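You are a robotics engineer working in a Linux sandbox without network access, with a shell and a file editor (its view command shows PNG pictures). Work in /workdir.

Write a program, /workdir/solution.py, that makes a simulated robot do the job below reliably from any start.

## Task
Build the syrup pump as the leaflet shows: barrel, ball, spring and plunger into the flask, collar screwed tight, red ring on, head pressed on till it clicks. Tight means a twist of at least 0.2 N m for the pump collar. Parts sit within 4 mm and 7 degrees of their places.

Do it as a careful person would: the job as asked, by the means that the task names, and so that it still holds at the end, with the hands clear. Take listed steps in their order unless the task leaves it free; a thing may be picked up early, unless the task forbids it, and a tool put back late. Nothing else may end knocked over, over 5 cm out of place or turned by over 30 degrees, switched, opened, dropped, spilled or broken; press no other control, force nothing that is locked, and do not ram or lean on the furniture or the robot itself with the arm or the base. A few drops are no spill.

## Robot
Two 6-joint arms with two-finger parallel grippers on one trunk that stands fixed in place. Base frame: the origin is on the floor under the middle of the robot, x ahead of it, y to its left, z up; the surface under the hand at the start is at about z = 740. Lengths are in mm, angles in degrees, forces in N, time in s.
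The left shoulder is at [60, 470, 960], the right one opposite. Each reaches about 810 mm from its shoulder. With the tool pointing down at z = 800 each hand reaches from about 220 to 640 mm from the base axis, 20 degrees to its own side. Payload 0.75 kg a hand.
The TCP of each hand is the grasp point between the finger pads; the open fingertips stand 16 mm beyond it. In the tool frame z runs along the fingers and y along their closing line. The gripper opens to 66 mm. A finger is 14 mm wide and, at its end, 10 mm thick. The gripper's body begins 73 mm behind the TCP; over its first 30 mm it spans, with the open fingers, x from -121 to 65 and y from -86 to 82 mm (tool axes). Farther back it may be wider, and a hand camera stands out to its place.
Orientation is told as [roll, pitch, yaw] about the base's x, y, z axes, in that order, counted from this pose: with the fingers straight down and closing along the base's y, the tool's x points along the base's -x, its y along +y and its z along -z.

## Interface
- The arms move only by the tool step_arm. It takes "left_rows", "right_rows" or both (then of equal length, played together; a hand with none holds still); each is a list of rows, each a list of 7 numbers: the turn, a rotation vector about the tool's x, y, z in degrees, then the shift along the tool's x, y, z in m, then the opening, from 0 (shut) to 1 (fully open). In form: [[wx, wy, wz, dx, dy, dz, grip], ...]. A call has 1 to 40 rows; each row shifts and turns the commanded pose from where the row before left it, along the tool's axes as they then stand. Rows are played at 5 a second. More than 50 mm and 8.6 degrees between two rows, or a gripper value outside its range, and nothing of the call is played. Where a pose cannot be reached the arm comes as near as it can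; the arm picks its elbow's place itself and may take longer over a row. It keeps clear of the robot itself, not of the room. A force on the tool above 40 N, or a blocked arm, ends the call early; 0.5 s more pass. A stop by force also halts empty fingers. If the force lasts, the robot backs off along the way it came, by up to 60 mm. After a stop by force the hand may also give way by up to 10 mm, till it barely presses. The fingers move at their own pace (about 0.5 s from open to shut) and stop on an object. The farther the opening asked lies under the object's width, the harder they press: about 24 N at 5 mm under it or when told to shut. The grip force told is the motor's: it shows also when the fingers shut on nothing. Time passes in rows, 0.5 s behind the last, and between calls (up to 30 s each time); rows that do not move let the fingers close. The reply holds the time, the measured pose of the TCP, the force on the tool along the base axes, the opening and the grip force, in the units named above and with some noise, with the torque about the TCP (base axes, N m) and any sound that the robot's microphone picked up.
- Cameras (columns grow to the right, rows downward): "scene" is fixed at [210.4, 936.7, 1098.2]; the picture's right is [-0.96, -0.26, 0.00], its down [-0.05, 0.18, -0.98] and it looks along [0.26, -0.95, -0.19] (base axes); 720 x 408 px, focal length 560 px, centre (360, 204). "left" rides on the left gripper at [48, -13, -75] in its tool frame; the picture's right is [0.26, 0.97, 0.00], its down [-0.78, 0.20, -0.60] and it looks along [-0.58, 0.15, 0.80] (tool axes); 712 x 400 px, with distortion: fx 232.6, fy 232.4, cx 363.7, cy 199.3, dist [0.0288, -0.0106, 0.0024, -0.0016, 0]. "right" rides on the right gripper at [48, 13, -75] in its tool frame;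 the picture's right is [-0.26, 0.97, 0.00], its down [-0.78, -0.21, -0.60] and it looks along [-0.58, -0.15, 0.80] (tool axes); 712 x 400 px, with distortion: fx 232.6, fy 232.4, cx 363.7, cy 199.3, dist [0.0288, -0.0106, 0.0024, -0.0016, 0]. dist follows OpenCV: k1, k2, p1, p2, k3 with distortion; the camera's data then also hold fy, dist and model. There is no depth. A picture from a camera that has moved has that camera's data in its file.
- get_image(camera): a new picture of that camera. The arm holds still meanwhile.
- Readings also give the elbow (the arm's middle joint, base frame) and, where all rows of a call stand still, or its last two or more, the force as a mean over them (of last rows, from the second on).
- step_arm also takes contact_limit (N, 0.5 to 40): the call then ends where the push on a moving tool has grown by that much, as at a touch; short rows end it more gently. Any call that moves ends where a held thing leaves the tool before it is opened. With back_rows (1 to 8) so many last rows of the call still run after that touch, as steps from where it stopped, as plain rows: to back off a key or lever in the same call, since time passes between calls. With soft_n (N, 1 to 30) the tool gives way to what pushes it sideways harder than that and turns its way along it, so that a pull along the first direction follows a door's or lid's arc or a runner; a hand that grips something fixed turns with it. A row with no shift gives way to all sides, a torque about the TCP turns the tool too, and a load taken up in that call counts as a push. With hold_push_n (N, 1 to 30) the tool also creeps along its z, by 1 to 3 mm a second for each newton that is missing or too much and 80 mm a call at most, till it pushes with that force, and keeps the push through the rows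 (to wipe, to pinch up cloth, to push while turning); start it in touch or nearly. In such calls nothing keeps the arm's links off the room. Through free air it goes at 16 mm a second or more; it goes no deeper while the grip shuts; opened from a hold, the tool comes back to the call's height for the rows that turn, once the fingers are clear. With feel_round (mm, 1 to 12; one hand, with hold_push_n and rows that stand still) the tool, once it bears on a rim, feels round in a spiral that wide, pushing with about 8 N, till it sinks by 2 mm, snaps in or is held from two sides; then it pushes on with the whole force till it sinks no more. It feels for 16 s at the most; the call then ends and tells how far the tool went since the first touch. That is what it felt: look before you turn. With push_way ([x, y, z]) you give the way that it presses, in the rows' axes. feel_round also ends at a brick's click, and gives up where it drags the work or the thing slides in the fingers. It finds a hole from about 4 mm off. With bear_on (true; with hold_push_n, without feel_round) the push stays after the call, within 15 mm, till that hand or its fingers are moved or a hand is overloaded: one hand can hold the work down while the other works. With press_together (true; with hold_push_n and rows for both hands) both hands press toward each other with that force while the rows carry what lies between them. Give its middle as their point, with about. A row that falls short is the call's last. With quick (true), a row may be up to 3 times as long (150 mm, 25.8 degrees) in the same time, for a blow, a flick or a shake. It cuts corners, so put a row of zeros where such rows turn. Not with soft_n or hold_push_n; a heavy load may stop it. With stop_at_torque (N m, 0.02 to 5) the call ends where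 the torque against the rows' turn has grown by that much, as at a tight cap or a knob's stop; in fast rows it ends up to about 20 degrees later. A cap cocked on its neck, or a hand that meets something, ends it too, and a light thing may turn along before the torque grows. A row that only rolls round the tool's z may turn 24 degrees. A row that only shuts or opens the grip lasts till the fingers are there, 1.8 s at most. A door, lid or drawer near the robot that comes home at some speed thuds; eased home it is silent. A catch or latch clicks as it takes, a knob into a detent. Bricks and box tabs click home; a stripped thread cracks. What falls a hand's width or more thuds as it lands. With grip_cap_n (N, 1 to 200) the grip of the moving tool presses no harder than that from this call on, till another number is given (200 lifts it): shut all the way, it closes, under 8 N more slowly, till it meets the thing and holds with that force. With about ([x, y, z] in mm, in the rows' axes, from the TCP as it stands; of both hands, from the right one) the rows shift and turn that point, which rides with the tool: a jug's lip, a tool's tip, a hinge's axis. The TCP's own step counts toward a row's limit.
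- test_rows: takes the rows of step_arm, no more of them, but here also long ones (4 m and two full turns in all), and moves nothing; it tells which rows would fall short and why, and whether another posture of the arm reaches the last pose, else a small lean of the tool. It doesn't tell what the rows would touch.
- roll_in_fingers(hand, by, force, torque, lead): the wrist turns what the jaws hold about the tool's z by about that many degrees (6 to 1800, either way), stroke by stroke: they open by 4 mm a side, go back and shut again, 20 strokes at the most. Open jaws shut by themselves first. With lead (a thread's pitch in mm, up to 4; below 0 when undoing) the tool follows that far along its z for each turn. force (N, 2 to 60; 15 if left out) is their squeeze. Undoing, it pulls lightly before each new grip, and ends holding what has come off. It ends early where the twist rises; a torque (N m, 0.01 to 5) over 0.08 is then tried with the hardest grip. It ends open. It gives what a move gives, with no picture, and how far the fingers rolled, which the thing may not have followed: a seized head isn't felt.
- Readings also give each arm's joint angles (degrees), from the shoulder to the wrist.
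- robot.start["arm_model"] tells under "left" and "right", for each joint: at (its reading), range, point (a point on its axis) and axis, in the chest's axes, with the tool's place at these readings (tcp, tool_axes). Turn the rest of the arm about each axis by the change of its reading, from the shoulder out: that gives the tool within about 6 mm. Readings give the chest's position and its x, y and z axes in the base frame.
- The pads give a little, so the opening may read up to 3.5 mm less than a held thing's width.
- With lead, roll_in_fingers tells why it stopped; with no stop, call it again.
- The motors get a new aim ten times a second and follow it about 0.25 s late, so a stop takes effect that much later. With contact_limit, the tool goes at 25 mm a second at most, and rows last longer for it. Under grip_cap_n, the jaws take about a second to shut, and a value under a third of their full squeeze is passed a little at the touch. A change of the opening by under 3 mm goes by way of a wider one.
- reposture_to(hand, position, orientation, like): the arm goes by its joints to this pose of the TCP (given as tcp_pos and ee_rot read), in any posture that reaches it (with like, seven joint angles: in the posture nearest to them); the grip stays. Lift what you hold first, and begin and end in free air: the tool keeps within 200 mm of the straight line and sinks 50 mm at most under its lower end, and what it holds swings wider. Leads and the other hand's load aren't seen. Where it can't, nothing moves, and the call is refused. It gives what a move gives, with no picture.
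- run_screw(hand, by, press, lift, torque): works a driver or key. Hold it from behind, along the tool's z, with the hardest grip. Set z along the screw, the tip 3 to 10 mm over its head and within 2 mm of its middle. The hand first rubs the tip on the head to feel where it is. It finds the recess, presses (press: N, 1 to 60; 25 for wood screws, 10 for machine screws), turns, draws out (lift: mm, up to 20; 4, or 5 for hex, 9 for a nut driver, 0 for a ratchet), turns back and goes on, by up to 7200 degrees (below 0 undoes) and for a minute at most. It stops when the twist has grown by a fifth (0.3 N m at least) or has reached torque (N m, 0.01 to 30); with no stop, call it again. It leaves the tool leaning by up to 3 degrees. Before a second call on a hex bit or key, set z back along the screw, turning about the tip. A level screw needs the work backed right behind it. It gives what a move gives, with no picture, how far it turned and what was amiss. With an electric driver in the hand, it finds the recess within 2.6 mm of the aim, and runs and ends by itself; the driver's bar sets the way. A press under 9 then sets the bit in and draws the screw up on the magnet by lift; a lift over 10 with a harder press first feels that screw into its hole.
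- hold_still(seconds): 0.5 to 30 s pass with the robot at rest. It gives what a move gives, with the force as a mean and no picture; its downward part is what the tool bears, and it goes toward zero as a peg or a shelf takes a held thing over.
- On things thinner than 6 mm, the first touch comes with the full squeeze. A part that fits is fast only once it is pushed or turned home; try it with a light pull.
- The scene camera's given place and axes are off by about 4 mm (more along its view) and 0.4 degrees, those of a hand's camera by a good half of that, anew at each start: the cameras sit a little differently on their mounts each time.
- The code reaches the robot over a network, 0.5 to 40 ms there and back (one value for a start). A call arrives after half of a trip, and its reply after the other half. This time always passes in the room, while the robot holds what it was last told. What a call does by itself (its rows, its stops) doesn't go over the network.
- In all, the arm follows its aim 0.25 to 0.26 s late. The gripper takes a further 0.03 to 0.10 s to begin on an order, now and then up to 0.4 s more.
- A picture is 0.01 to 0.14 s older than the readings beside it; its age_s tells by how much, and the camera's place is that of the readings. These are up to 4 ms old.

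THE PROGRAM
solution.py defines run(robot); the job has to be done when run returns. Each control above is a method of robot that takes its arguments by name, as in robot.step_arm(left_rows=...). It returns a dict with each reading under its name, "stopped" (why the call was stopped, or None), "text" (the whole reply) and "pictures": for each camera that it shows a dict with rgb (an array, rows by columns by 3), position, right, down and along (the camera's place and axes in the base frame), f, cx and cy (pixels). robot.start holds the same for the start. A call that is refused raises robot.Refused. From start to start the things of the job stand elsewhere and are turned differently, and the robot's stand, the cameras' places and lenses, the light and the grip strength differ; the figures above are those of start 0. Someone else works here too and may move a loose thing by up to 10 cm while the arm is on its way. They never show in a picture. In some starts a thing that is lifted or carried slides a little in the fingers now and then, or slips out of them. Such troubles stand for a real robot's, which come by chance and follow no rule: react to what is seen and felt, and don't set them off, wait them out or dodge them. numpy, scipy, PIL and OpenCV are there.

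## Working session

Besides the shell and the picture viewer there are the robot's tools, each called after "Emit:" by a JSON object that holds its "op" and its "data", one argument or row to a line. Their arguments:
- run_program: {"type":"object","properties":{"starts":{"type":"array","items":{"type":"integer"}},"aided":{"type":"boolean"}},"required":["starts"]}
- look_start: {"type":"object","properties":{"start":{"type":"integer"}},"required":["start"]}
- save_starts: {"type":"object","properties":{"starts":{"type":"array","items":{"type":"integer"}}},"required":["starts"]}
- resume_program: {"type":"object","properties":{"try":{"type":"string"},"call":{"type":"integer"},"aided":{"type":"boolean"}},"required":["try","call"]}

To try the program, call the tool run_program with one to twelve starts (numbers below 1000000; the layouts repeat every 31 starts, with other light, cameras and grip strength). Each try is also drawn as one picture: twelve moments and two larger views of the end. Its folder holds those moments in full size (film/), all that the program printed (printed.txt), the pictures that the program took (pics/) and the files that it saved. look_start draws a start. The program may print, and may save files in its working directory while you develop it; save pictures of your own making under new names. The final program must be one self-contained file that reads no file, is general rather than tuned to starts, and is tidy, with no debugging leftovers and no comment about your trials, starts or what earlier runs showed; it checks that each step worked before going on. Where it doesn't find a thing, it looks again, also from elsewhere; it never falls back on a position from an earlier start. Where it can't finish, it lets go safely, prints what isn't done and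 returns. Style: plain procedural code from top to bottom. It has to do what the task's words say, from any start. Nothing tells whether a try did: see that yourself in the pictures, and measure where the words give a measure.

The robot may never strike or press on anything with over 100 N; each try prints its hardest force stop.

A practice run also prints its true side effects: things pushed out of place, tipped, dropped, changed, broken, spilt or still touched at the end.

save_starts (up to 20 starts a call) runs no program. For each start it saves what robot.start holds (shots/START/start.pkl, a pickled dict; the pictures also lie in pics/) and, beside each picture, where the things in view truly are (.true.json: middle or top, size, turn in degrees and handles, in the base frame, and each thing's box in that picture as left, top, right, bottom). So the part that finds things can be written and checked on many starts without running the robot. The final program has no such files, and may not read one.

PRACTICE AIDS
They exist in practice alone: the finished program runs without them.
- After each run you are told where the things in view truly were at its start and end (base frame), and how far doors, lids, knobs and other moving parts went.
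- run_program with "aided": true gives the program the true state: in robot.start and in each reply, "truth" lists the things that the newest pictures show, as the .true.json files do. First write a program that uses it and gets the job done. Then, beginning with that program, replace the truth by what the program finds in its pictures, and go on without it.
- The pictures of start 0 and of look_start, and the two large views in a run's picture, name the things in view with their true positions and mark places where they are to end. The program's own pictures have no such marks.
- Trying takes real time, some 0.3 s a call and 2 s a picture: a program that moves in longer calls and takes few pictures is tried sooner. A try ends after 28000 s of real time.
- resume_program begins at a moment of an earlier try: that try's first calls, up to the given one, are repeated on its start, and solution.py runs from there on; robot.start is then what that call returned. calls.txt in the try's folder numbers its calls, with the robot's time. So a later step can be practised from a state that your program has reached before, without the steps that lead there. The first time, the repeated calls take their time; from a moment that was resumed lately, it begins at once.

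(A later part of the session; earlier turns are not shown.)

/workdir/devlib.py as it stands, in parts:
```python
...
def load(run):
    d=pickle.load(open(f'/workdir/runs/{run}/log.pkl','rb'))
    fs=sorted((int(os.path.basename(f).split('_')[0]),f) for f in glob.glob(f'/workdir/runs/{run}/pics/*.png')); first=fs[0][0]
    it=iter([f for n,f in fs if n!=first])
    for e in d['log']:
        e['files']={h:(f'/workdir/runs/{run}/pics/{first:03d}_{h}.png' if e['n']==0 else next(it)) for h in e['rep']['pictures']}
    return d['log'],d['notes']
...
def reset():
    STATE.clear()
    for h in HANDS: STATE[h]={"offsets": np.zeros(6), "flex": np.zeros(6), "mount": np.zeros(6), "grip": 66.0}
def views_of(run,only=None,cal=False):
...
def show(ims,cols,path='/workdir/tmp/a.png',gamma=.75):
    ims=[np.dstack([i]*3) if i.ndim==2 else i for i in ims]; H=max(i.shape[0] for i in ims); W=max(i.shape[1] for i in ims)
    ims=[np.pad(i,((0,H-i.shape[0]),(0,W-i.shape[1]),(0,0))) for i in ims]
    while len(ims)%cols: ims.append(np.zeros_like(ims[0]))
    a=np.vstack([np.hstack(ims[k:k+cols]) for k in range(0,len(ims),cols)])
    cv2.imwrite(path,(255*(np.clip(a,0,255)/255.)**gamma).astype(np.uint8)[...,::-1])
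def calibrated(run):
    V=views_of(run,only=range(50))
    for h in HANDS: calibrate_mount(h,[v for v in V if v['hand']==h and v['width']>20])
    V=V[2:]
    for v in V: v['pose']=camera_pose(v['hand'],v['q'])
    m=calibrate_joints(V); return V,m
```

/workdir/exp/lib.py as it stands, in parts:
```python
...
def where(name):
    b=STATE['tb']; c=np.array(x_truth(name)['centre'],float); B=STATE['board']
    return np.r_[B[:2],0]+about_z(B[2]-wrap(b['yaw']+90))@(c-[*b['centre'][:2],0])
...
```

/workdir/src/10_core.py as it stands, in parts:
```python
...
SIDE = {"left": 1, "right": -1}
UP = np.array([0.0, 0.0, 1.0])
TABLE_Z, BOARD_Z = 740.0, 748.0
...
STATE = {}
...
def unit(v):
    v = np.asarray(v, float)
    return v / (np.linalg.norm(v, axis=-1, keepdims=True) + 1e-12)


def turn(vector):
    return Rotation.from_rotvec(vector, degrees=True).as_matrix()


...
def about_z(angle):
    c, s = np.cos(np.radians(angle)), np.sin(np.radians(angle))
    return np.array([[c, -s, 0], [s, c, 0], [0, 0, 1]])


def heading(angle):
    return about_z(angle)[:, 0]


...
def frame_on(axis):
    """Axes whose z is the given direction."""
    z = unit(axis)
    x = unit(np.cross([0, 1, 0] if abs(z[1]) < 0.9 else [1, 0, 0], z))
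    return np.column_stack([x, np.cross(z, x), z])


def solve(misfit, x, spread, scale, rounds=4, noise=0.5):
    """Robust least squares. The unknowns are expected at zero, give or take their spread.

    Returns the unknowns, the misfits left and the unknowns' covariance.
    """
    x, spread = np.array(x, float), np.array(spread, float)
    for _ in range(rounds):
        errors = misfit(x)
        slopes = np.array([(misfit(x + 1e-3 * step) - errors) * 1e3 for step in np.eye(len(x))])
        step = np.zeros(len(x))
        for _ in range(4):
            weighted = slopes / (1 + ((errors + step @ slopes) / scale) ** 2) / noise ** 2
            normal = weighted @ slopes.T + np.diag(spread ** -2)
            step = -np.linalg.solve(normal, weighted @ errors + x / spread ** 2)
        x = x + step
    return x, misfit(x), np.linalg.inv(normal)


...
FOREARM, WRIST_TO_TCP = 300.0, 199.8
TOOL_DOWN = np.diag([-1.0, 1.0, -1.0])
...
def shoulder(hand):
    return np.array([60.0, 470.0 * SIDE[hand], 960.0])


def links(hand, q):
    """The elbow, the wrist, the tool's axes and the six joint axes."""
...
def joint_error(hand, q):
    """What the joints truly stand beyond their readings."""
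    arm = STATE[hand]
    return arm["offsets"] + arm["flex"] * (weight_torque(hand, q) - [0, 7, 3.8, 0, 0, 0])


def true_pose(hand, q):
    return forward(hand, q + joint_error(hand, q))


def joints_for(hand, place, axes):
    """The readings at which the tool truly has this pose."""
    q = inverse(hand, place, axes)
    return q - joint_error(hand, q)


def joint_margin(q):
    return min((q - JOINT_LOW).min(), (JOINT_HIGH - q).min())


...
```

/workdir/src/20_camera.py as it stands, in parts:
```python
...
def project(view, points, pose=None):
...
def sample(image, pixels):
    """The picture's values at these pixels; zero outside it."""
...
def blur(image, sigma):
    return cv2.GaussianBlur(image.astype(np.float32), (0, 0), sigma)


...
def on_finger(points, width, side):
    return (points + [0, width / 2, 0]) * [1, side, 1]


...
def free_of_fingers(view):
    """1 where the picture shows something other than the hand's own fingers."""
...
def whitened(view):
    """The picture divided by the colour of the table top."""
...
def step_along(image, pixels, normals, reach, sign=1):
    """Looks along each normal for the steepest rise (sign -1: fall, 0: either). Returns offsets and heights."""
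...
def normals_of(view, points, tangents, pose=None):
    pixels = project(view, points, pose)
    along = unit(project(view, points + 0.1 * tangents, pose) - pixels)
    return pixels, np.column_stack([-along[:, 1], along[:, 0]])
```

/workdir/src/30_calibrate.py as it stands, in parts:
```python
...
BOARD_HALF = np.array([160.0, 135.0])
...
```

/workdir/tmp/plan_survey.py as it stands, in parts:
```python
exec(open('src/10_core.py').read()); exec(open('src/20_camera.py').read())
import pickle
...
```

Emit:
{"op": "run_program", "data": {
  "starts": [13],
  "aided": true
}}

```text
start 13: the program ran to its end; ended at 170 s after 138 calls; force stops 0; side effects: none; picture: runs/010_start13/film.png
truly, at the start (base frame, mm): syrup flask middle [351.0, 191.0, 815.0], turned 98.0 degrees; pump barrel middle [508.0, 83.0, 752.0], turned -135.0 degrees; valve ball middle [381.0, -123.0, 754.0], turned -63.0 degrees; pump spring middle [459.0, -25.0, 763.0], turned -12.0 degrees; pump plunger middle [480.0, -80.0, 785.0], turned -90.0 degrees; portion ring middle [436.0, 138.0, 746.0], turned -73.0 degrees; pump collar middle [325.0, -171.0, 758.0], turned 26.0 degrees; pump head middle [551.0, -228.0, 754.0], turned 113.0 degrees; pump parts board middle [375.0, -85.0, 766.0], turned -90.0 degrees; pump leaflet middle [660.0, 180.0, 873.0], turned -90.0 degrees
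truly, at the end (base frame, mm): syrup flask middle [351.0, 191.0, 815.0], turned 98.0 degrees; pump barrel middle [508.0, 83.0, 752.0], turned -135.0 degrees; valve ball middle [381.0, -123.0, 754.0], turned -63.0 degrees; pump spring middle [459.0, -25.0, 763.0], turned -12.0 degrees; pump plunger middle [480.0, -80.0, 785.0], turned -90.0 degrees; portion ring middle [436.0, 138.0, 746.0], turned -73.0 degrees; pump collar middle [325.0, -171.0, 758.0], turned 26.0 degrees; pump head middle [551.0, -228.0, 754.0], turned 113.0 degrees; pump leaflet middle [660.0, 180.0, 873.0], turned -90.0 degrees; pump parts board middle [375.0, -85.0, 766.0], turned -90.0 degrees
0 0 [-0.17 -0.16 -0.17 -0.46 -0.46 -0.36 -0.26 -0.21 -0.39 -0.27 -0.38] others [0.05 0.15 0.31 0.56 0.25]
0 1 [-0.35 -0.43 -0.29 -0.26 -0.38 -0.24 -0.32 -0.25 -0.13 -0.17 -0.34] others [0.17 0.34 0.3  0.48 0.23]
2 0 [ 0.09  0.03 -0.04 -0.03 -0.26  0.09  0.09  0.07 -0.01 -0.08 -0.04] others [0.19 0.13 0.11 0.21 0.09]
2 1 [ 0.17 -0.18  0.14  0.26  0.21  0.12  0.25  0.05  0.29  0.48  0.54] others [0.06 0.07 0.2  0.49 0.08]
3 0 [-0.4 -0.4 -0.3 -0.3 -0.4 -0.4 -0.3 -0.3 -0.2 -0.4 -0.4] others [0.07 0.12 0.34 0.43 0.14]
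3 1 [-0.4 -0.3 -0.4 -0.2 -0.3 -0.2 -0.2 -0.4 -0.4 -0.  -0.3] others [0.08 0.11 0.28 0.53 0.14]
4 0 [-0.07 -0.17 -0.36 -0.05 -0.16 -0.38 -0.07 -0.37 -0.26 -0.58 -0.22] others [0.09 0.09 0.26 0.2  0.1 ]
4 1 [-0.08 -0.53 -0.56 -0.39 -0.24 -0.59 -0.33 -0.37 -0.45 -0.43 -0.4 ] others [0.08 0.12 0.26 0.11 0.07]
1 0 [1.81 1.57 1.75 1.81 1.51 1.73 1.6  1.7  1.83 1.49 1.59] others [0.06 0.24 0.2  0.48 0.07]
1 1 [1.72 1.46 1.81 1.72 1.46 1.71 1.54 1.54 1.53 1.76 1.67] others [0.07 0.3  0.3  0.44 0.07]
desc [ 0.02  0.02 -0.    0.   -0.32  0.02]
desc [ 0.01  0.81 -0.03  0.1  -0.18  0.  ]
desc [ 0.01  0.98  0.18 -0.   -0.66  0.  ]
desc [-0.01  1.8   0.19 -0.01 -0.49 -0.02]
desc [ 0.04  0.62  0.08 -0.   -0.19  0.04]
desc [ 0.03  1.23  0.04 -0.11 -0.27  0.04]
desc [-0.02  1.65  0.29 -0.01 -0.44 -0.03]
desc [ 0.01  2.16  0.18 -0.02 -0.45  0.01]
desc [ 0.01  0.69  0.28 -0.01  0.13  0.01]
desc [-0.02  1.24  0.13 -0.11 -0.07 -0.01]
desc [-0.05  1.87  0.22 -0.01 -0.09 -0.05]
desc [-0.02  2.61  0.22 -0.12  0.17 -0.01]
```

```bash
cd /workdir && cat > tmp/t.py <<'E'
from devlib import *
ims=[]
for run,ns in(('008_start26',range(50,212)),('008_start28',range(50,234))):
    L,N=load(run); c=[n[4] for n in N if n[0]=='head'][0]; out=[]
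    for v in views_of(run,only=ns,cal=True):
        u=project(v,c); d=np.linalg.norm(v['pose'][0]-c); el=np.degrees(np.arcsin((v['pose'][0][2]-c[2])/d))
        if (c-v['pose'][0])@v['pose'][1][:,2]>0 and sample(free_of_fingers(v),u+np.array([[0,0],[9,0],[-9,0],[0,9],[0,-9]])).min()>.9 and d<260: out.append((el,d,v,u))
    out.sort(key=lambda t:t[0])
    for el,d,v,u in out[:9]:
        s=int(100*232/d); im=cv2.resize(cv2.getRectSubPix(v['rgb'],(s,s),tuple(float(x) for x in u)),(320,320),interpolation=cv2.INTER_CUBIC)[::-1,::-1].copy()
        cv2.putText(im,f"{v['n']} {el:.0f} {d:.0f}",(3,14),0,.5,(255,255,0),1); ims.append(im)
show(ims,6,gamma=.6)
E
./py tmp/t.py
```

```text
(no output)
```

View /workdir/tmp/a.png

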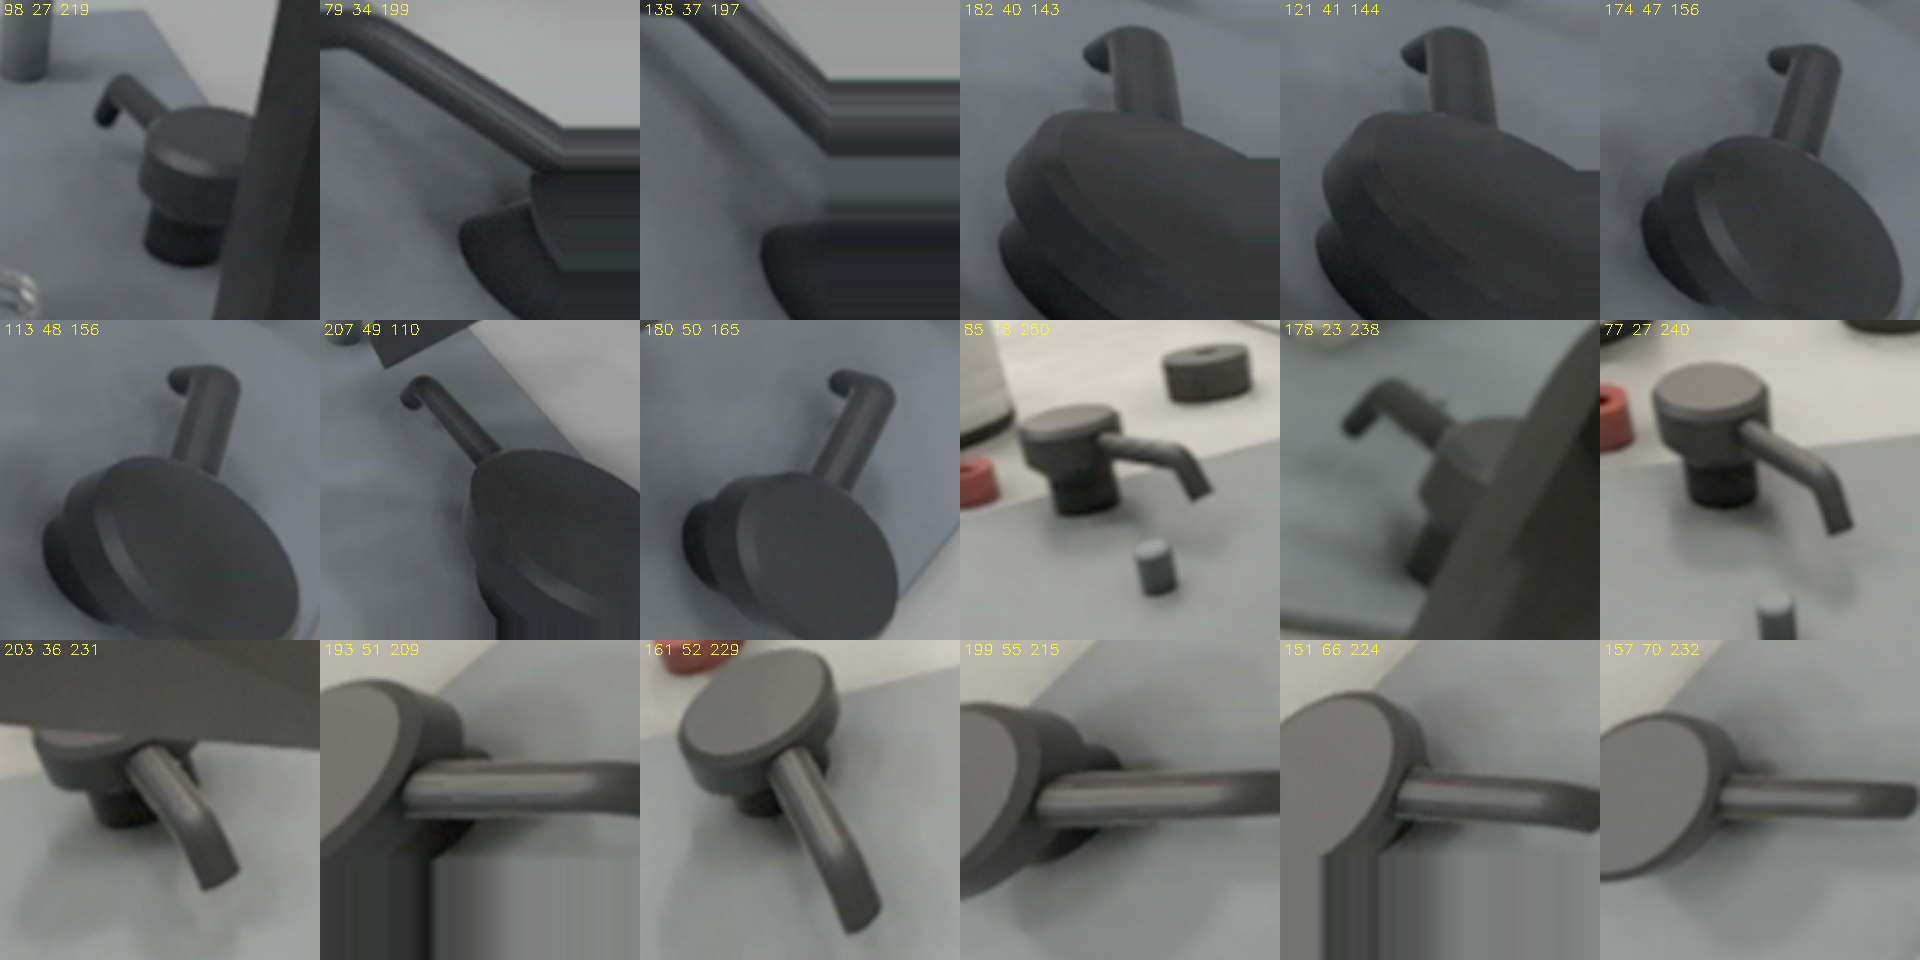

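```bash
cd /workdir && python3 - <<'E'
s=open('src/10_core.py').read()
s=s.replace('''def solve(misfit''','''def chain(outer, inner):
    return outer[0] + outer[1] @ inner[0], outer[1] @ inner[1]


def relative(outer, pose):
    return (pose[0] - outer[0]) @ outer[1], outer[1].T @ pose[1]


def carry(pose, points):
    return pose[0] + np.asarray(points, float) @ pose[1].T


def moved(pose, shift):
    return pose[0] + shift, pose[1]


def solve(misfit''')
open('src/10_core.py','w').write(s)
E
cat > src/15_shapes.py <<'E'


# ---------------------------------------------------------------- the parts' shapes

def turned(*corners):
    """A solid turned about z, from the corners (radius, height) of its section, counter-clockwise."""
    return np.array(corners, float), (np.zeros(3), np.eye(3))


def rod(start, end, radius):
    along = np.subtract(end, start)
    length = np.linalg.norm(along)
    return turned((0, 0), (radius, 0), (radius, length), (0, length))[0], (np.array(start, float), frame_on(along))


SHAPES = {
    "flask": [turned((0, 0), (47.5, 0), (47.5, 98), (45.1, 108), (37.5, 119), (16.7, 132), (16.7, 150), (12.5, 150),
                     (12.5, 100), (0, 100))],
    "barrel": [turned((0, 0), (4, 0), (4, 60), (11.75, 68), (11.75, 135), (15.75, 135), (15.75, 138), (9, 138),
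                      (9, 72), (0, 72))],
    "ball": [turned(*[(6 * np.sin(a), 6 - 6 * np.cos(a)) for a in np.linspace(0, np.pi, 13)])],
    "spring": [turned((6.3, 0), (7.6, 0), (7.6, 30), (6.3, 30))],
    "plunger": [turned((0, 0), (8.5, 0), (8.5, 10.5), (5, 10.5), (5, 73), (4, 74), (0, 74))],
    "collar": [turned((18, 0), (21.5, 0), (21.5, 20), (5.65, 20), (5.65, 17), (18, 17))],
    "ring": [turned((5.7, 0), (11, 0), (11, 13), (5.7, 13))],
    "head": [turned((5.3, 0), (10, 0), (10, 14), (16, 14), (16, 27), (14, 29), (0, 29), (0, 12), (5.3, 12)),
             rod((14, 0, 22), (47, 0, 21), 4), rod((46, 0, 22), (52, 0, 12), 3.6)],
}
HEIGHT = {name: solids[0][0][:, 1].max() for name, solids in SHAPES.items()}


def solids_of(name, pose):
    return [(profile, chain(pose, local)) for profile, local in SHAPES[name]]


def inside_profile(profile, r, z):
    a, b = profile, np.roll(profile, -1, 0)
    a, b = a[a[:, 1] != b[:, 1]], b[a[:, 1] != b[:, 1]]
    share = (z[..., None] - a[:, 1]) / (b[:, 1] - a[:, 1])
    return ((share >= 0) & (share < 1) & (r[..., None] < a[:, 0] + share * (b[:, 0] - a[:, 0]))).sum(-1) % 2 == 1


def distance_to(solid, points):
    """How far each point is from the solid; below zero inside it."""
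    profile, (place, axes) = solid
    local = (points - place) @ axes
    spots = np.column_stack([np.hypot(local[:, 0], local[:, 1]), local[:, 2]])
    steps = np.roll(profile, -1, 0) - profile
    offsets = spots[:, None] - profile
    shares = np.clip((offsets * steps).sum(2) / (steps * steps).sum(1), 0, 1)
    distance = np.linalg.norm(offsets - shares[..., None] * steps, axis=2).min(1)
    return np.where(inside_profile(profile, *spots.T), -distance, distance)


def surface_points(solids, spacing):
    points = []
    for profile, pose in solids:
        for a, b in zip(profile, np.roll(profile, -1, 0)):
            for r, z in np.linspace(a, b, int(np.linalg.norm(b - a) / spacing) + 1, endpoint=False):
                angles = np.linspace(0, 2 * np.pi, 4 * int(np.ceil(1.6 * r / spacing)) or 1, endpoint=False)
                points.append(carry(pose, np.column_stack([r * np.cos(angles), r * np.sin(angles), z + 0 * angles])))
    return np.vstack(points)
E
cat > src/40_outline.py <<'E'


# ---------------------------------------------------------------- fitting outlines to pictures

def hidden_by(solid, points, eye):
    """Whether the solid stands between each point and the eye."""
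    profile, (place, axes) = solid
    points, eye = (points - place) @ axes, (eye - place) @ axes
    way = unit(eye - points)
    flat = (way[:, :2] ** 2).sum(1) + 1e-9
    middle = -(points[:, :2] * way[:, :2]).sum(1) / flat
    half = np.sqrt(np.maximum(middle ** 2 - ((points[:, :2] ** 2).sum(1) - profile[:, 0].max() ** 2) / flat, 0))
    ends = np.sort(([profile[:, 1].min(), profile[:, 1].max()] - points[:, 2:]) / (way[:, 2:] + 1e-9), 1)
    first = np.maximum(np.maximum(middle - half, ends[:, 0]), 0)
    last = np.minimum(np.minimum(middle + half, ends[:, 1]), np.linalg.norm(eye - points, axis=1))
    hidden = last > first
    steps = first[hidden, None] + (last - first)[hidden, None] * np.linspace(0.02, 0.98, 25)
    spots = points[hidden, None] + way[hidden, None] * steps[..., None]
    hidden[hidden] = inside_profile(profile, np.hypot(spots[..., 0], spots[..., 1]), spots[..., 2]).any(1)
    return hidden


def solid_edges(solid, eye, spacing):
    """Points, tangents and outward directions on those rims and contours of a solid that face the eye."""
    profile, pose = solid
    eye = (eye - pose[0]) @ pose[1]
    steps = np.roll(profile, -1, 0) - profile
    along = unit(steps)
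    normals = along[:, ::-1] * [1, -1]
    far = np.hypot(*eye[:2]) + 1e-6
    level = (normals * (profile - [0, eye[2]])).sum(1)
    rows = []
    for k, (r, z) in enumerate(profile):
        if r > 0.01:
            count = int(2 * np.pi * r / spacing) + 6
            angles = (np.arange(count) + 0.5) * 2 * np.pi / count
            before, after = (normals[j, 0] * far * np.cos(angles) > level[j] for j in (k - 1, k))
            convex = normals[k - 1] @ along[k] < 0
            sharp = along[k - 1] @ along[k] < 0.8
            lift = unit(normals[k - 1] + normals[k])
            rows += [(r, z, a, *lift, 0, 0, 1) for a in angles[((before ^ after) & convex) | (before & after & sharp)]]
        if abs(level[k]) < normals[k, 0] * far:
            count = int(np.linalg.norm(steps[k]) / spacing + 0.7)
            angle = np.arccos(level[k] / (normals[k, 0] * far))
            rows += [(*(profile[k] + (j + 0.5) / count * steps[k]), side * angle, *normals[k], *along[k], 0)
                     for j in range(count) for side in (-1, 1)]
    r, z, angle, lift_r, lift_z, along_r, along_z, round_about = np.array(rows).reshape(-1, 8).T[..., None]
    angle = angle + np.arctan2(eye[1], eye[0])
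    out = np.hstack([np.cos(angle), np.sin(angle), 0 * angle])
    return (carry(pose, r * out + z * UP), (along_r * out + along_z * UP + round_about * np.cross(UP, out)) @ pose[1].T,
            (lift_r * out + lift_z * UP) @ pose[1].T)


def edges_seen(view, solids, blockers=(), spacing=2.5):
    """Points and tangents on the edges that this view shows of the solids; spacing is in pixels."""
    eye = view["pose"][0]
    step = spacing * max(np.linalg.norm(eye - solids[0][1][0]), 80) / view["lens"]["f"]
    points, tangents, lifts = (np.vstack(part) for part in zip(*[solid_edges(solid, eye, step) for solid in solids]))
    seen = sample(free_of_fingers(view), project(view, points)) > 0.99
    for solid in [*solids, *blockers]:
        seen[seen] = ~hidden_by(solid, (points + 0.15 * lifts)[seen], eye)
    return points[seen], tangents[seen]


def edge_picture(view):
    """The picture on a scale on which steps in dark and in light places count alike."""
    if "edges" not in view:
        view["edges"] = blur(np.sqrt(whitened(view) + 0.02), 0.6)
    return view["edges"]


def fit_pose(views, solids_at, spread, reaches=(5, 3, 2, 1.5), start=None, blockers=(), looseness=0.3):
    """Moves solids till their edges lie on those in the pictures.

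    solids_at(x) gives the solids for unknowns x, which are expected at zero give or take their spread.
    Each camera may be off its place by about looseness. Returns x, the share of edges met and x's covariance.
    """
    size = len(spread)
    spread = np.r_[spread, [looseness] * 3 * len(views)]
    x = np.r_[np.zeros(size) if start is None else start, np.zeros(3 * len(views))]
    for reach in reaches:
        marks, wanted, solids = [], 0, solids_at(x[:size])
        for k, view in enumerate(views):
            pose = moved(view["pose"], x[size + 3 * k:][:3])
            points, tangents = edges_seen(view, solids, blockers)
            wanted += len(points)
            if len(points):
                pixels, normals = normals_of(view, points, tangents, pose)
                offsets, heights = step_along(edge_picture(view), pixels, normals, reach)
                owners = np.argmin([abs(distance_to(solid, points)) for solid in solids], 0)
                for j, (_, frame) in enumerate(solids):
                    good = (heights > 0.02) & (owners == j)
                    marks.append((k, j, (points[good] - frame[0]) @ frame[1],
                                  (pixels + normals * offsets[:, None])[good], normals[good]))
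        if wanted < 10:
            return x[:size], 0.0, np.diag(spread[:size] ** 2)

        def misfit(x):
            solids = solids_at(x[:size])
            return np.concatenate([((project(views[k], carry(solids[j][1], local) - x[size + 3 * k:][:3]) - seen)
                                    * normals).sum(1) for k, j, local, seen, normals in marks])

        x, errors, covariance = solve(misfit, x, spread, reach / 4, 1, max(reach / 2, 1))
    return x[:size], (abs(errors) < 0.7).sum() / wanted, covariance[:size, :size]


def nudged(pose, x, pivot):
    """The pose shifted by x[:3] and turned by x[3:6] about the point of its axis at the height pivot."""
    axes = turn(x[3:6]) @ pose[1]
    return pose[0] + x[:3] + pivot * (pose[1] - axes)[:, 2], axes
E
cat >> devlib.py <<'E'
def overlay(v,solids,size=None,zoom=None,blockers=(),centre=None,out=400,text=''):
    pts,_=edges_seen(v,solids,blockers); allp=project(v,surface_points(solids,8))
    u=np.round((allp.min(0)+allp.max(0))/2 if centre is None else project(v,centre)); s=int(size or min(np.ptp(allp,axis=0).max()*1.2+14,400)); z=out/s
    im=cv2.warpAffine(whitened(v)*200,np.array([[z,0,out/2-z*u[0]],[0,z,out/2-z*u[1]]]),(out,out),flags=cv2.INTER_CUBIC)
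    for q in project(v,pts): cv2.circle(im,tuple(np.round(((q-u)*z+out/2)*8).astype(int).tolist()),6,(0,255,0),-1,shift=3)
    im=im[::-1,::-1].copy(); cv2.putText(im,f"{v.get('n','')} {text}",(3,14),0,.5,(255,255,0),1); return im
E
cat > tmp/t.py <<'E'
from devlib import *
from scipy.optimize import minimize
def head(p):
    rs,zs,rc,ch,H,zr,xr,zr2,r,xn,zn,rn=p
    return [turned((0,0),(rs,0),(rs,zs),(rc,zs),(rc,H-ch),(rc-ch,H),(0,H)),rod((12,0,zr),(xr,0,zr2),r),rod((xr-1,0,zr2+.5),(xn,0,zn),rn)]
p=np.array([10,14,16,2,29,22,47,21,4,52,12,3.6]); data=[]
for run,ns,yaw in(('008_start26',(98,182,174,113,207,180,199),102),('008_start28',(85,77,161,193,199,151,157),28)):
    L,N=load(run); c=[n[4] for n in N if n[0]=='head'][0]; V=views_of(run,only=ns,cal=True); SHAPES['head']=head(p); best=[]
    for d in(yaw-90,):
      for sh in(0,19.5):
        P=(np.r_[c[:2],748]-sh*heading(d),about_z(d))
        x,sc,_=fit_pose(V,lambda x:solids_of('head',nudged(P,x,15)),[5,5,2,.3,.3,5],(9,6,4,3,2,1.5),looseness=.7); print(run,d,sh,x,sc); best.append((sc,nudged(P,x,15)))
    data.append((V,max(best,key=lambda t:t[0])[1]))
def score(p):
    SHAPES['head']=head(p); s=0
    for V,P in data:
        for v in V:
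            pts,t=edges_seen(v,solids_of('head',v.get('P',P)),spacing=1.5)
            if len(pts)<5: continue
            px,n=normals_of(v,pts,t); E=edge_picture(v); s+=np.minimum(np.linalg.norm(sample(E,px+.7*n)-sample(E,px-.7*n),axis=1),.25).mean()
    return -s
for it in range(3):
    for V,P in data:
        for v in V:
            SHAPES['head']=head(p); x,sc,_=fit_pose([v],lambda x:solids_of('head',nudged(P,x,15)),[.7,.7,.7,.2,.2,.5],(3,2,1.5),looseness=.01); v['P']=nudged(P,x,15)
    for k in range(len(p)):
        ds=np.array([-1,-.5,-.2,0,.2,.5,1])*(1 if k not in(0,2,8,11) else .5); p[k]+=ds[np.argmin([score(p+d*np.eye(len(p))[k]) for d in ds])]
    print(p)
SHAPES['head']=head(p)
show([overlay(v,solids_of('head',v['P']),out=300) for V,P in data for v in V],5)
E
./py tmp/t.py
```

```text
008_start26 12 0 [-0.33 -0.17  1.46  0.05 -0.01  1.73] 0.05823957643944408
008_start26 12 19.5 [ 0.39 -0.81  0.48 -0.03  0.51  0.67] 0.4272363150867824
008_start28 -62 0 [ 0.77  1.86 -0.82  0.   -0.01 -1.96] 0.10081008100810081
008_start28 -62 19.5 [ 0.17 -0.23  1.99 -0.02  0.04  0.73] 0.5225563909774437
[10.5  15.   16.    2.   29.   21.5  47.   21.    3.75 52.5  11.    3.7 ]
[11.   16.   16.    2.   29.   21.7  47.   21.    3.75 52.5  10.5   3.7 ]
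[11.   17.   16.    2.   29.   21.5  47.   20.8   3.75 52.5  10.3   3.7 ]
```

View /workdir/tmp/a.png

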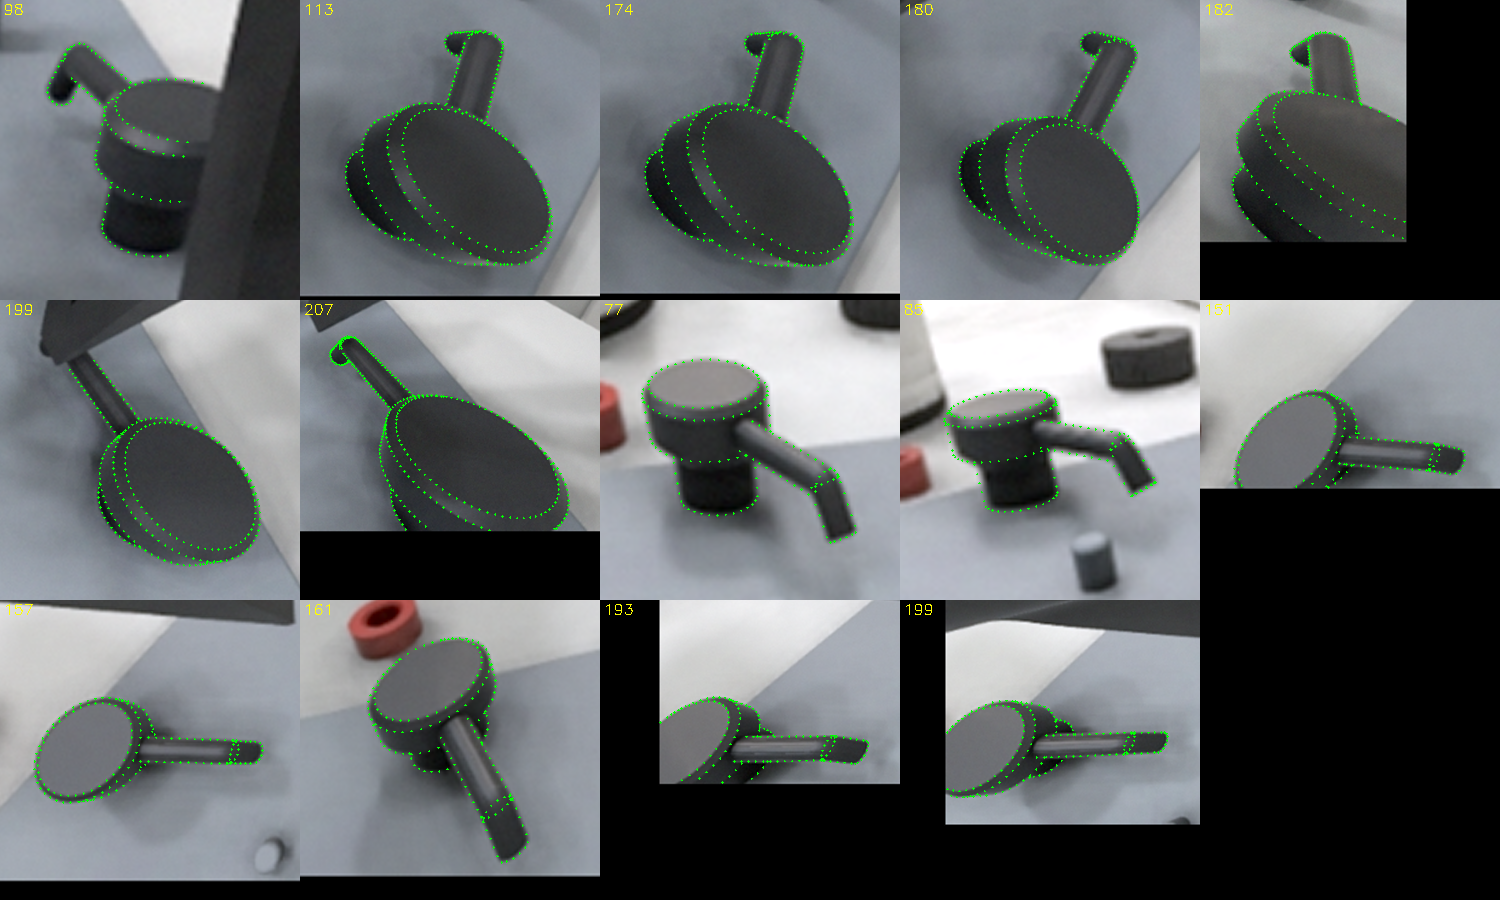

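```bash
cd /workdir && python3 - <<'E'
s=open('src/15_shapes.py').read()
i=s.index('    "head"'); j=s.index('}\nHEIGHT')
s=s[:i]+'''    "head": [turned((5.3, 0), (11, 0), (11, 17), (16, 17), (16, 27), (14, 29), (0, 29), (0, 12), (5.3, 12)),
             rod((14, 0, 21.5), (47, 0, 20.8), 3.75), rod((46, 0, 21.3), (52.5, 0, 10.3), 3.7)],
'''+s[j:]
open('src/15_shapes.py','w').write(s)
E
cat > tmp/t.py <<'E'
from devlib import *
ims=[]
for run in('008_start26','008_start28','007_start0','007_start2'):
    if run<'008': V,_=calibrated(run); B=STATE['board']
    else:
        V=views_of(run,only=range(50,170),cal=True); B={'008_start26':[370.75,-134.09,.25],'008_start28':[370.82,-133.4,.46]}[run]
    g=np.stack(np.meshgrid(np.arange(170,-170,-.5),np.arange(145,-145,-.5),[748],indexing='ij'),-1)[:,:,0]@about_z(B[2]).T+[B[0],B[1],0]
    S=[]
    for v in V:
        u=project(v,g); f=(sample(free_of_fingers(v),u)>.99)&((v['pose'][0][2]-748)/np.linalg.norm(v['pose'][0]-g,axis=-1)>.6); im=sample(whitened(v),u)*220; im[~f]=np.nan; S.append(im.astype(np.float16))
    im=np.nan_to_num(np.nanmedian(np.array(S),0).astype(np.float32))
    for x in range(-150,151,50): cv2.line(im,(0,340-2*x),(8,340-2*x),(255,0,0)); cv2.putText(im,str(x),(10,345-2*x),0,.4,(255,0,0))
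    for y in range(-100,101,50): cv2.line(im,(290-2*y,0),(290-2*y,8),(255,0,0)); cv2.putText(im,str(y),(280-2*y,22),0,.4,(255,0,0))
    ims.append(im)
show(ims,2,gamma=1)
E
./py tmp/t.py 2>&1 | grep -v -i warn
```

```text
  im=np.nan_to_num(np.nanmedian(np.array(S),0).astype(np.float32))
```

View /workdir/tmp/a.png

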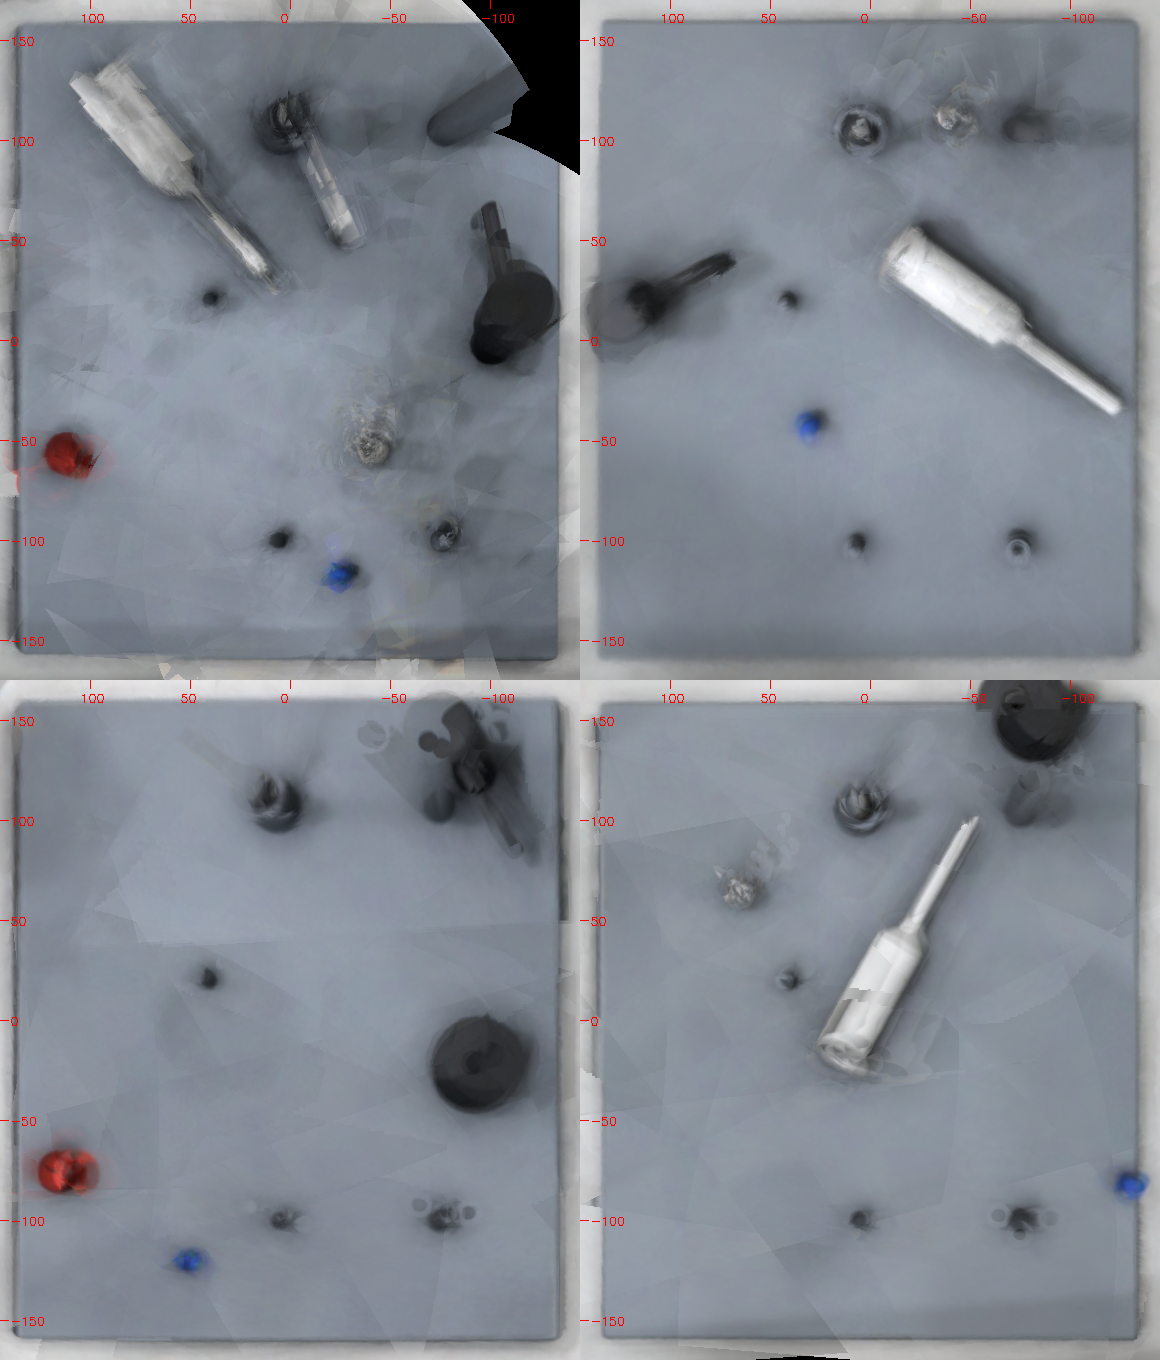

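```bash
cd /workdir && cat > tmp/t.py <<'E'
from devlib import *
run='008_start26'; B=[370.75,-134.09,.25]
V=views_of(run,only=range(50,190),cal=True); ims=[]
for (x,y),r,h in(((105,5),13,8),((105,-75),8,45),((20,40),4.5,10),((-100,5),4.5,10),((-100,-75),6.5,12)):
    c=np.array([B[0],B[1],748])+about_z(B[2])@[x,y,0]
    W=[v for v in V if sample(free_of_fingers(v),project(v,c+np.array([[0,0,0],[0,0,h],[r,r,0],[-r,-r,0],[r,-r,0],[-r,r,0]]))).min()>.99 and (c-v['pose'][0])@v['pose'][1][:,2]>0]
    W=sorted(W,key=lambda v:np.linalg.norm(v['pose'][0]-c))[:8]
    def at(x): return [rod(c+x[:3],c+x[:3]+[0,0,h+x[4]],r+x[3])]
    p,sc,C=fit_pose(W,at,[2,2,1,1.5,4],(6,4,3,2,1.5,1.5),looseness=.5); print(x,y,p[:3],r+p[3],h+p[4],sc)
    ims+=[overlay(v,at(p),out=240) for v in W[:6]]
show(ims,6,gamma=.8)
E
./py tmp/t.py
```

```text
105 5 [-0.11 -0.38  1.1 ] 13.0 8.0 0.2733812949640288
105 -75 [-0.08 -0.56  1.02] 8.0 45.0 0.5673076923076923
20 40 [-0.26 -0.82  1.5 ] 4.5 10.0 0.41975308641975306
-100 5 [0.3  0.11 1.46] 4.5 10.0 0.4174757281553398
-100 -75 [ 0.5  -0.22  0.42] 6.5 12.0 0.27233115468409586
```

View /workdir/tmp/a.png

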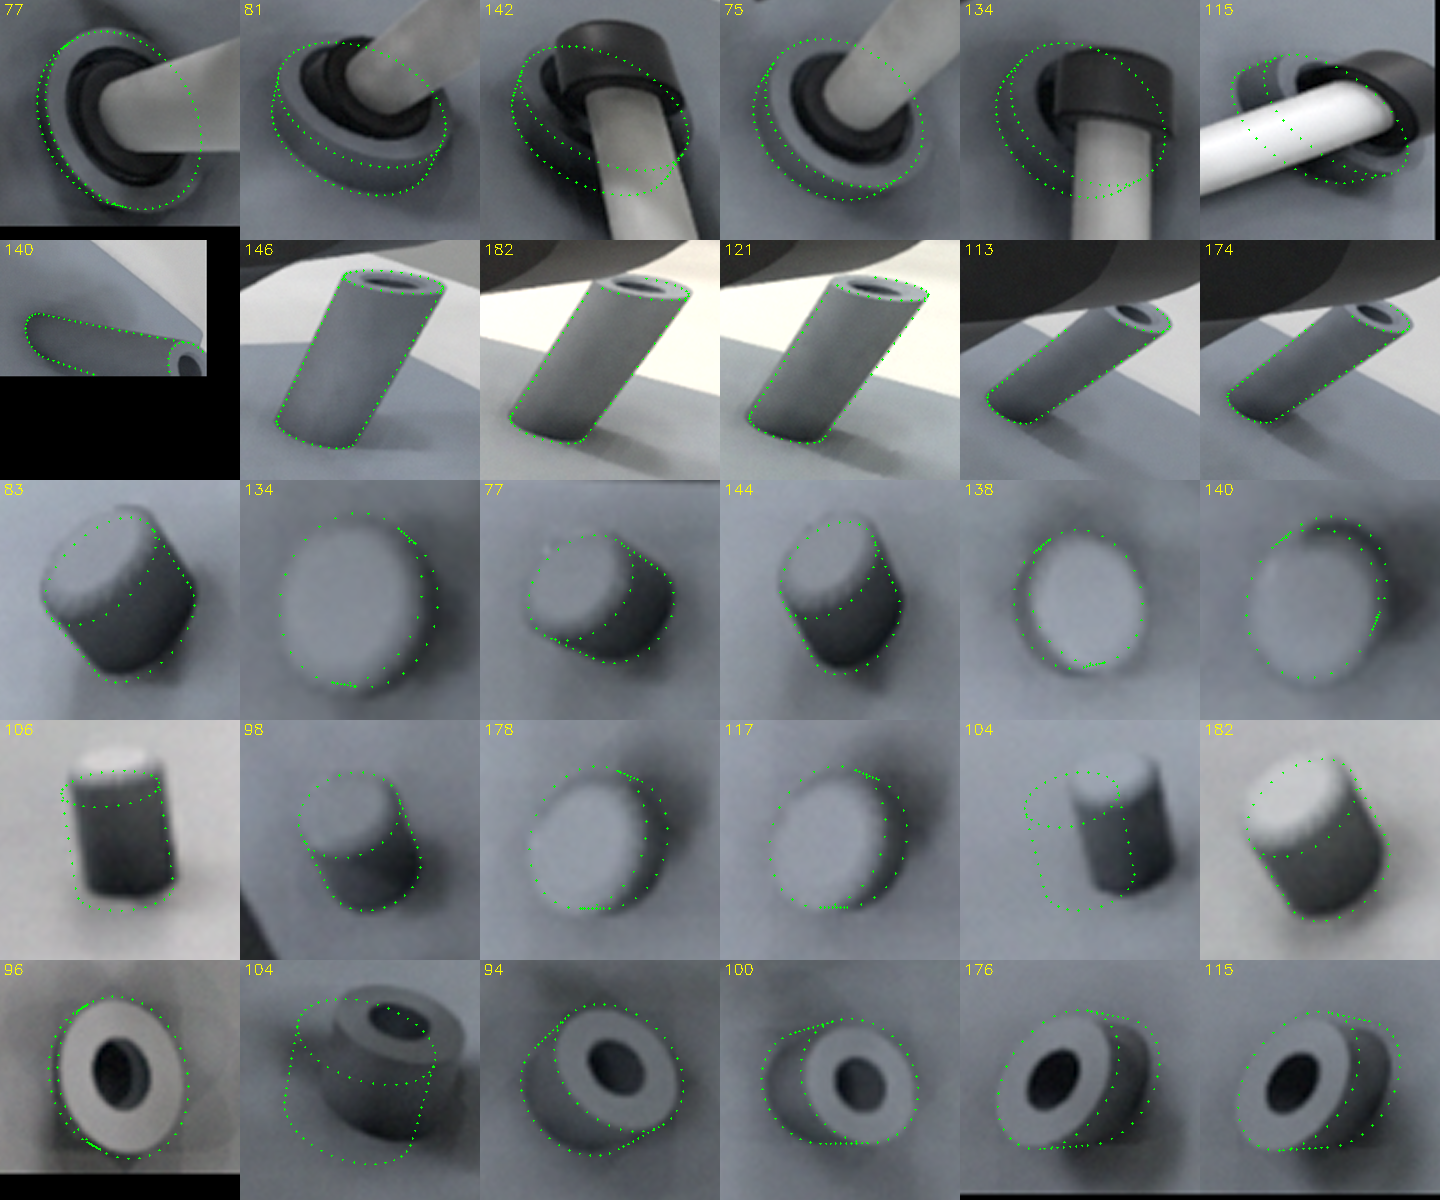

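```bash
cd /workdir && cat > src/50_room.py <<'E'


# ---------------------------------------------------------------- keeping clear of things

HOLDERS = ((105, 5, 13, 8), (105, -75, 8, 45), (20, 40, 4.5, 11), (-100, 5, 4.5, 11), (-100, -75, 6.5, 12))
LEAFLET_HALF_WIDTH, LEAFLET_DEPTH, LEAFLET_HEIGHT = 210.0, 193.0, 265.0
STAND_FRONT, STAND_TOP = 190.0, 850.0


def box_points(low, high, spacing):
    lines = [np.linspace(a, b, int((b - a) / spacing) + 2) for a, b in zip(low, high)]
    grid = np.stack(np.meshgrid(*lines), -1).reshape(-1, 3)
    return grid[((grid == low) | (grid == high)).any(1)]


def finger_points():
    points = []
    for z in (17, 13, 8, 2, -5, -13, -22, -31, -40, -50, -62, -73):
        low = np.interp(z, [-60, 17], [-29, -1.5])
        high = np.interp(z, [-73, -58, -43, -38, 17], [20, 28, 28, 20, 9])
        inner, outer = np.interp(z, [-60, 17], [7, 0]), np.interp(z, [-40, 17], [27.5, 4])
        points += [(x, y, z) for x in np.linspace(low, high, 3 if z > 0 else 4) for y in (inner, outer)]
    return np.array(points)


FINGER_POINTS = finger_points()
BODY_POINTS = np.vstack([box_points((-29, -80, -106), (24, 80, -74), 18), box_points((-116, -30, -130), (-70, 30, -92), 20),
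                         box_points((-28, -28, -215), (28, 28, -120), 28)])
CAMERA_POINTS = box_points((42, -23, -93), (63, -4, -73), 11)


def board_pose():
    return np.r_[STATE["board"][:2], BOARD_Z], about_z(STATE["board"][2])


def past_board_edge(points):
    place, axes = board_pose()
    return (abs(((points - place) @ axes)[..., :2]) - BOARD_HALF).max(-1)


def floor_under(point):
    return BOARD_Z if past_board_edge(point) < 0 else TABLE_Z


def holders():
    return [rod(*carry(board_pose(), [(x, y, 0), (x, y, height)]), radius) for x, y, radius, height in HOLDERS]


def standing_solids(but=()):
    return holders() + [solid for name, pose in STATE["things"].items() if name not in but
                        for solid in solids_of(name, pose)]


def leaflet_distance(points):
    place, axes = STATE["leaflet"]
    x, y, z = ((points - place) @ axes).T
    front = (z * LEAFLET_DEPTH - x * LEAFLET_HEIGHT) / np.hypot(LEAFLET_DEPTH, LEAFLET_HEIGHT)
    return np.max([front, abs(y) - LEAFLET_HALF_WIDTH, z - LEAFLET_HEIGHT, x - LEAFLET_DEPTH], 0)


def floor_distance(points):
    return np.minimum(points[:, 2] - TABLE_Z, np.maximum(points[:, 2] - BOARD_Z, past_board_edge(points)))


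def gap_to(solids, points, radii=0.0, enough=30.0):
    """The least distance from balls round these points to the solids, as far as it is under enough."""
    radii = np.broadcast_to(radii, len(points))
    for solid in solids:
        profile, (place, axes) = solid
        middle = profile[:, 1].max() / 2
        near = np.linalg.norm(points - place - middle * axes[:, 2], axis=1) - radii \
            < np.hypot(profile[:, 0].max(), middle) + enough
        if near.any():
            enough = min(enough, (distance_to(solid, points[near]) - radii[near]).min())
    return enough


def arm_points(hand, q, width):
    """Balls that cover the arm, the fingers' first, with their radii."""
    elbow, wrist, axes, _ = links(hand, q + joint_error(hand, q))
    fingers = np.vstack([on_finger(FINGER_POINTS, width, side) for side in (-1, 1)])
    body = np.vstack([BODY_POINTS, CAMERA_POINTS * [1, SIDE[hand], 1]])
    points = np.vstack([carry((wrist + WRIST_TO_TCP * axes[:, 2], axes), np.vstack([fingers, body])),
                        np.linspace(wrist, elbow, 9)])
    return points, np.repeat([0.0, 3.0, 40.0], [len(fingers), len(body), 9])


def arm_gaps(hand, q, width, solids, load=None):
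    """How far the arm, with the points of its load, is from the things, and how far from the table."""
    points, radii = arm_points(hand, q, width)
    if load is not None:
        points, radii = np.vstack([points, carry(true_pose(hand, q), load)]), np.r_[radii, np.zeros(len(load))]
    stand = np.maximum(points[:, 0] - STAND_FRONT, points[:, 2] - STAND_TOP)
    room = (np.minimum(leaflet_distance(points) - 8, stand) - radii).min()
    return gap_to(solids, points, radii, min(room, 30.0)), (floor_distance(points) - radii).min()


def reachable(hand, pose, margin=0.0):
    """The readings for this pose, or None where the arm can't take it."""
    q = joints_for(hand, *pose)
    return q if joint_margin(q) > margin else None
E
cat > tmp/t.py <<'E'
from devlib import *
import time
reset(); STATE['board']=np.array([375,-85,0.]); STATE['leaflet']=(np.array([564,180,740.]),np.eye(3))
STATE['things']={n:(np.array([400+20*i,30*i,740.]),np.eye(3)) for i,n in enumerate(SHAPES)}
q=joints_for('left',np.array([420,100,770.]),TOOL_DOWN); S=standing_solids(); print(len(arm_points('left',q,40)[0]))
t=time.time()
for k in range(100): g=arm_gaps('left',q,40,S)
print(g,(time.time()-t)*10,'ms')
t=time.time()
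for k in range(100): g=reachable('left',(np.array([420,100,770.]),TOOL_DOWN))
print(g,(time.time()-t)*10,'ms')
for q2 in(11.3,14,18,22): print(q2,np.linalg.norm(links('left',np.array([0,30,q2,0,90,0]))[1]-shoulder('left')))
import pickle; d=pickle.load(open('shots/0/start.pkl','rb')); print([(j['range'],j['at']) for j in d['arm_model']['left']['joints']] if 'joints' in d['arm_model']['left'] else d['arm_model']['left'])
E
./py tmp/t.py
```

```text
437
(np.float64(-14.72349639869893), np.float64(12.999999999999773)) 1.486828327178955 ms
[45.78 46.48 74.32 -0.   59.2  45.78] 0.16768455505371094 ms
11.3 605.8531148489504
14 605.6759055464033
18 604.7954634768225
22 603.1782405763428
{'at': [50.04, 6.54, 0.0, 79.44, -0.07, 95.18, 49.86], 'range': [[-175.0, 175.0], [-104.0, 70.0], [0.0, 0.0], [2.0, 178.0], [-175.0, 175.0], [-105.0, 126.0], [-175.0, 175.0]], 'point': [[60.0, 470.0, -48.0], [60.0, 470.0, 0.0], [60.0, 470.0, 0.0], [119.9, 398.5, 291.3], [248.1, 245.6, 305.3], [312.1, 169.1, 312.3], [310.9, 170.8, 207.6]], 'axis': [[0.0, 0.0, -1.0], [0.7665, 0.6422, 0.0], [0.0, 0.0, 0.0], [0.7665, 0.6422, 0.0], [-0.6407, 0.7646, -0.0702], [0.7664, 0.6423, 0.0012], [0.012, -0.0163, 0.9998]], 'slides': [False, False, False, False, False, False, False], 'tcp': [309.8, 172.3, 112.6], 'tool_axes': [[-0.9999, 0.0022, 0.0113], [0.0024, 0.9999, 0.0162], [-0.0112, 0.0163, -0.9998]]}
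```

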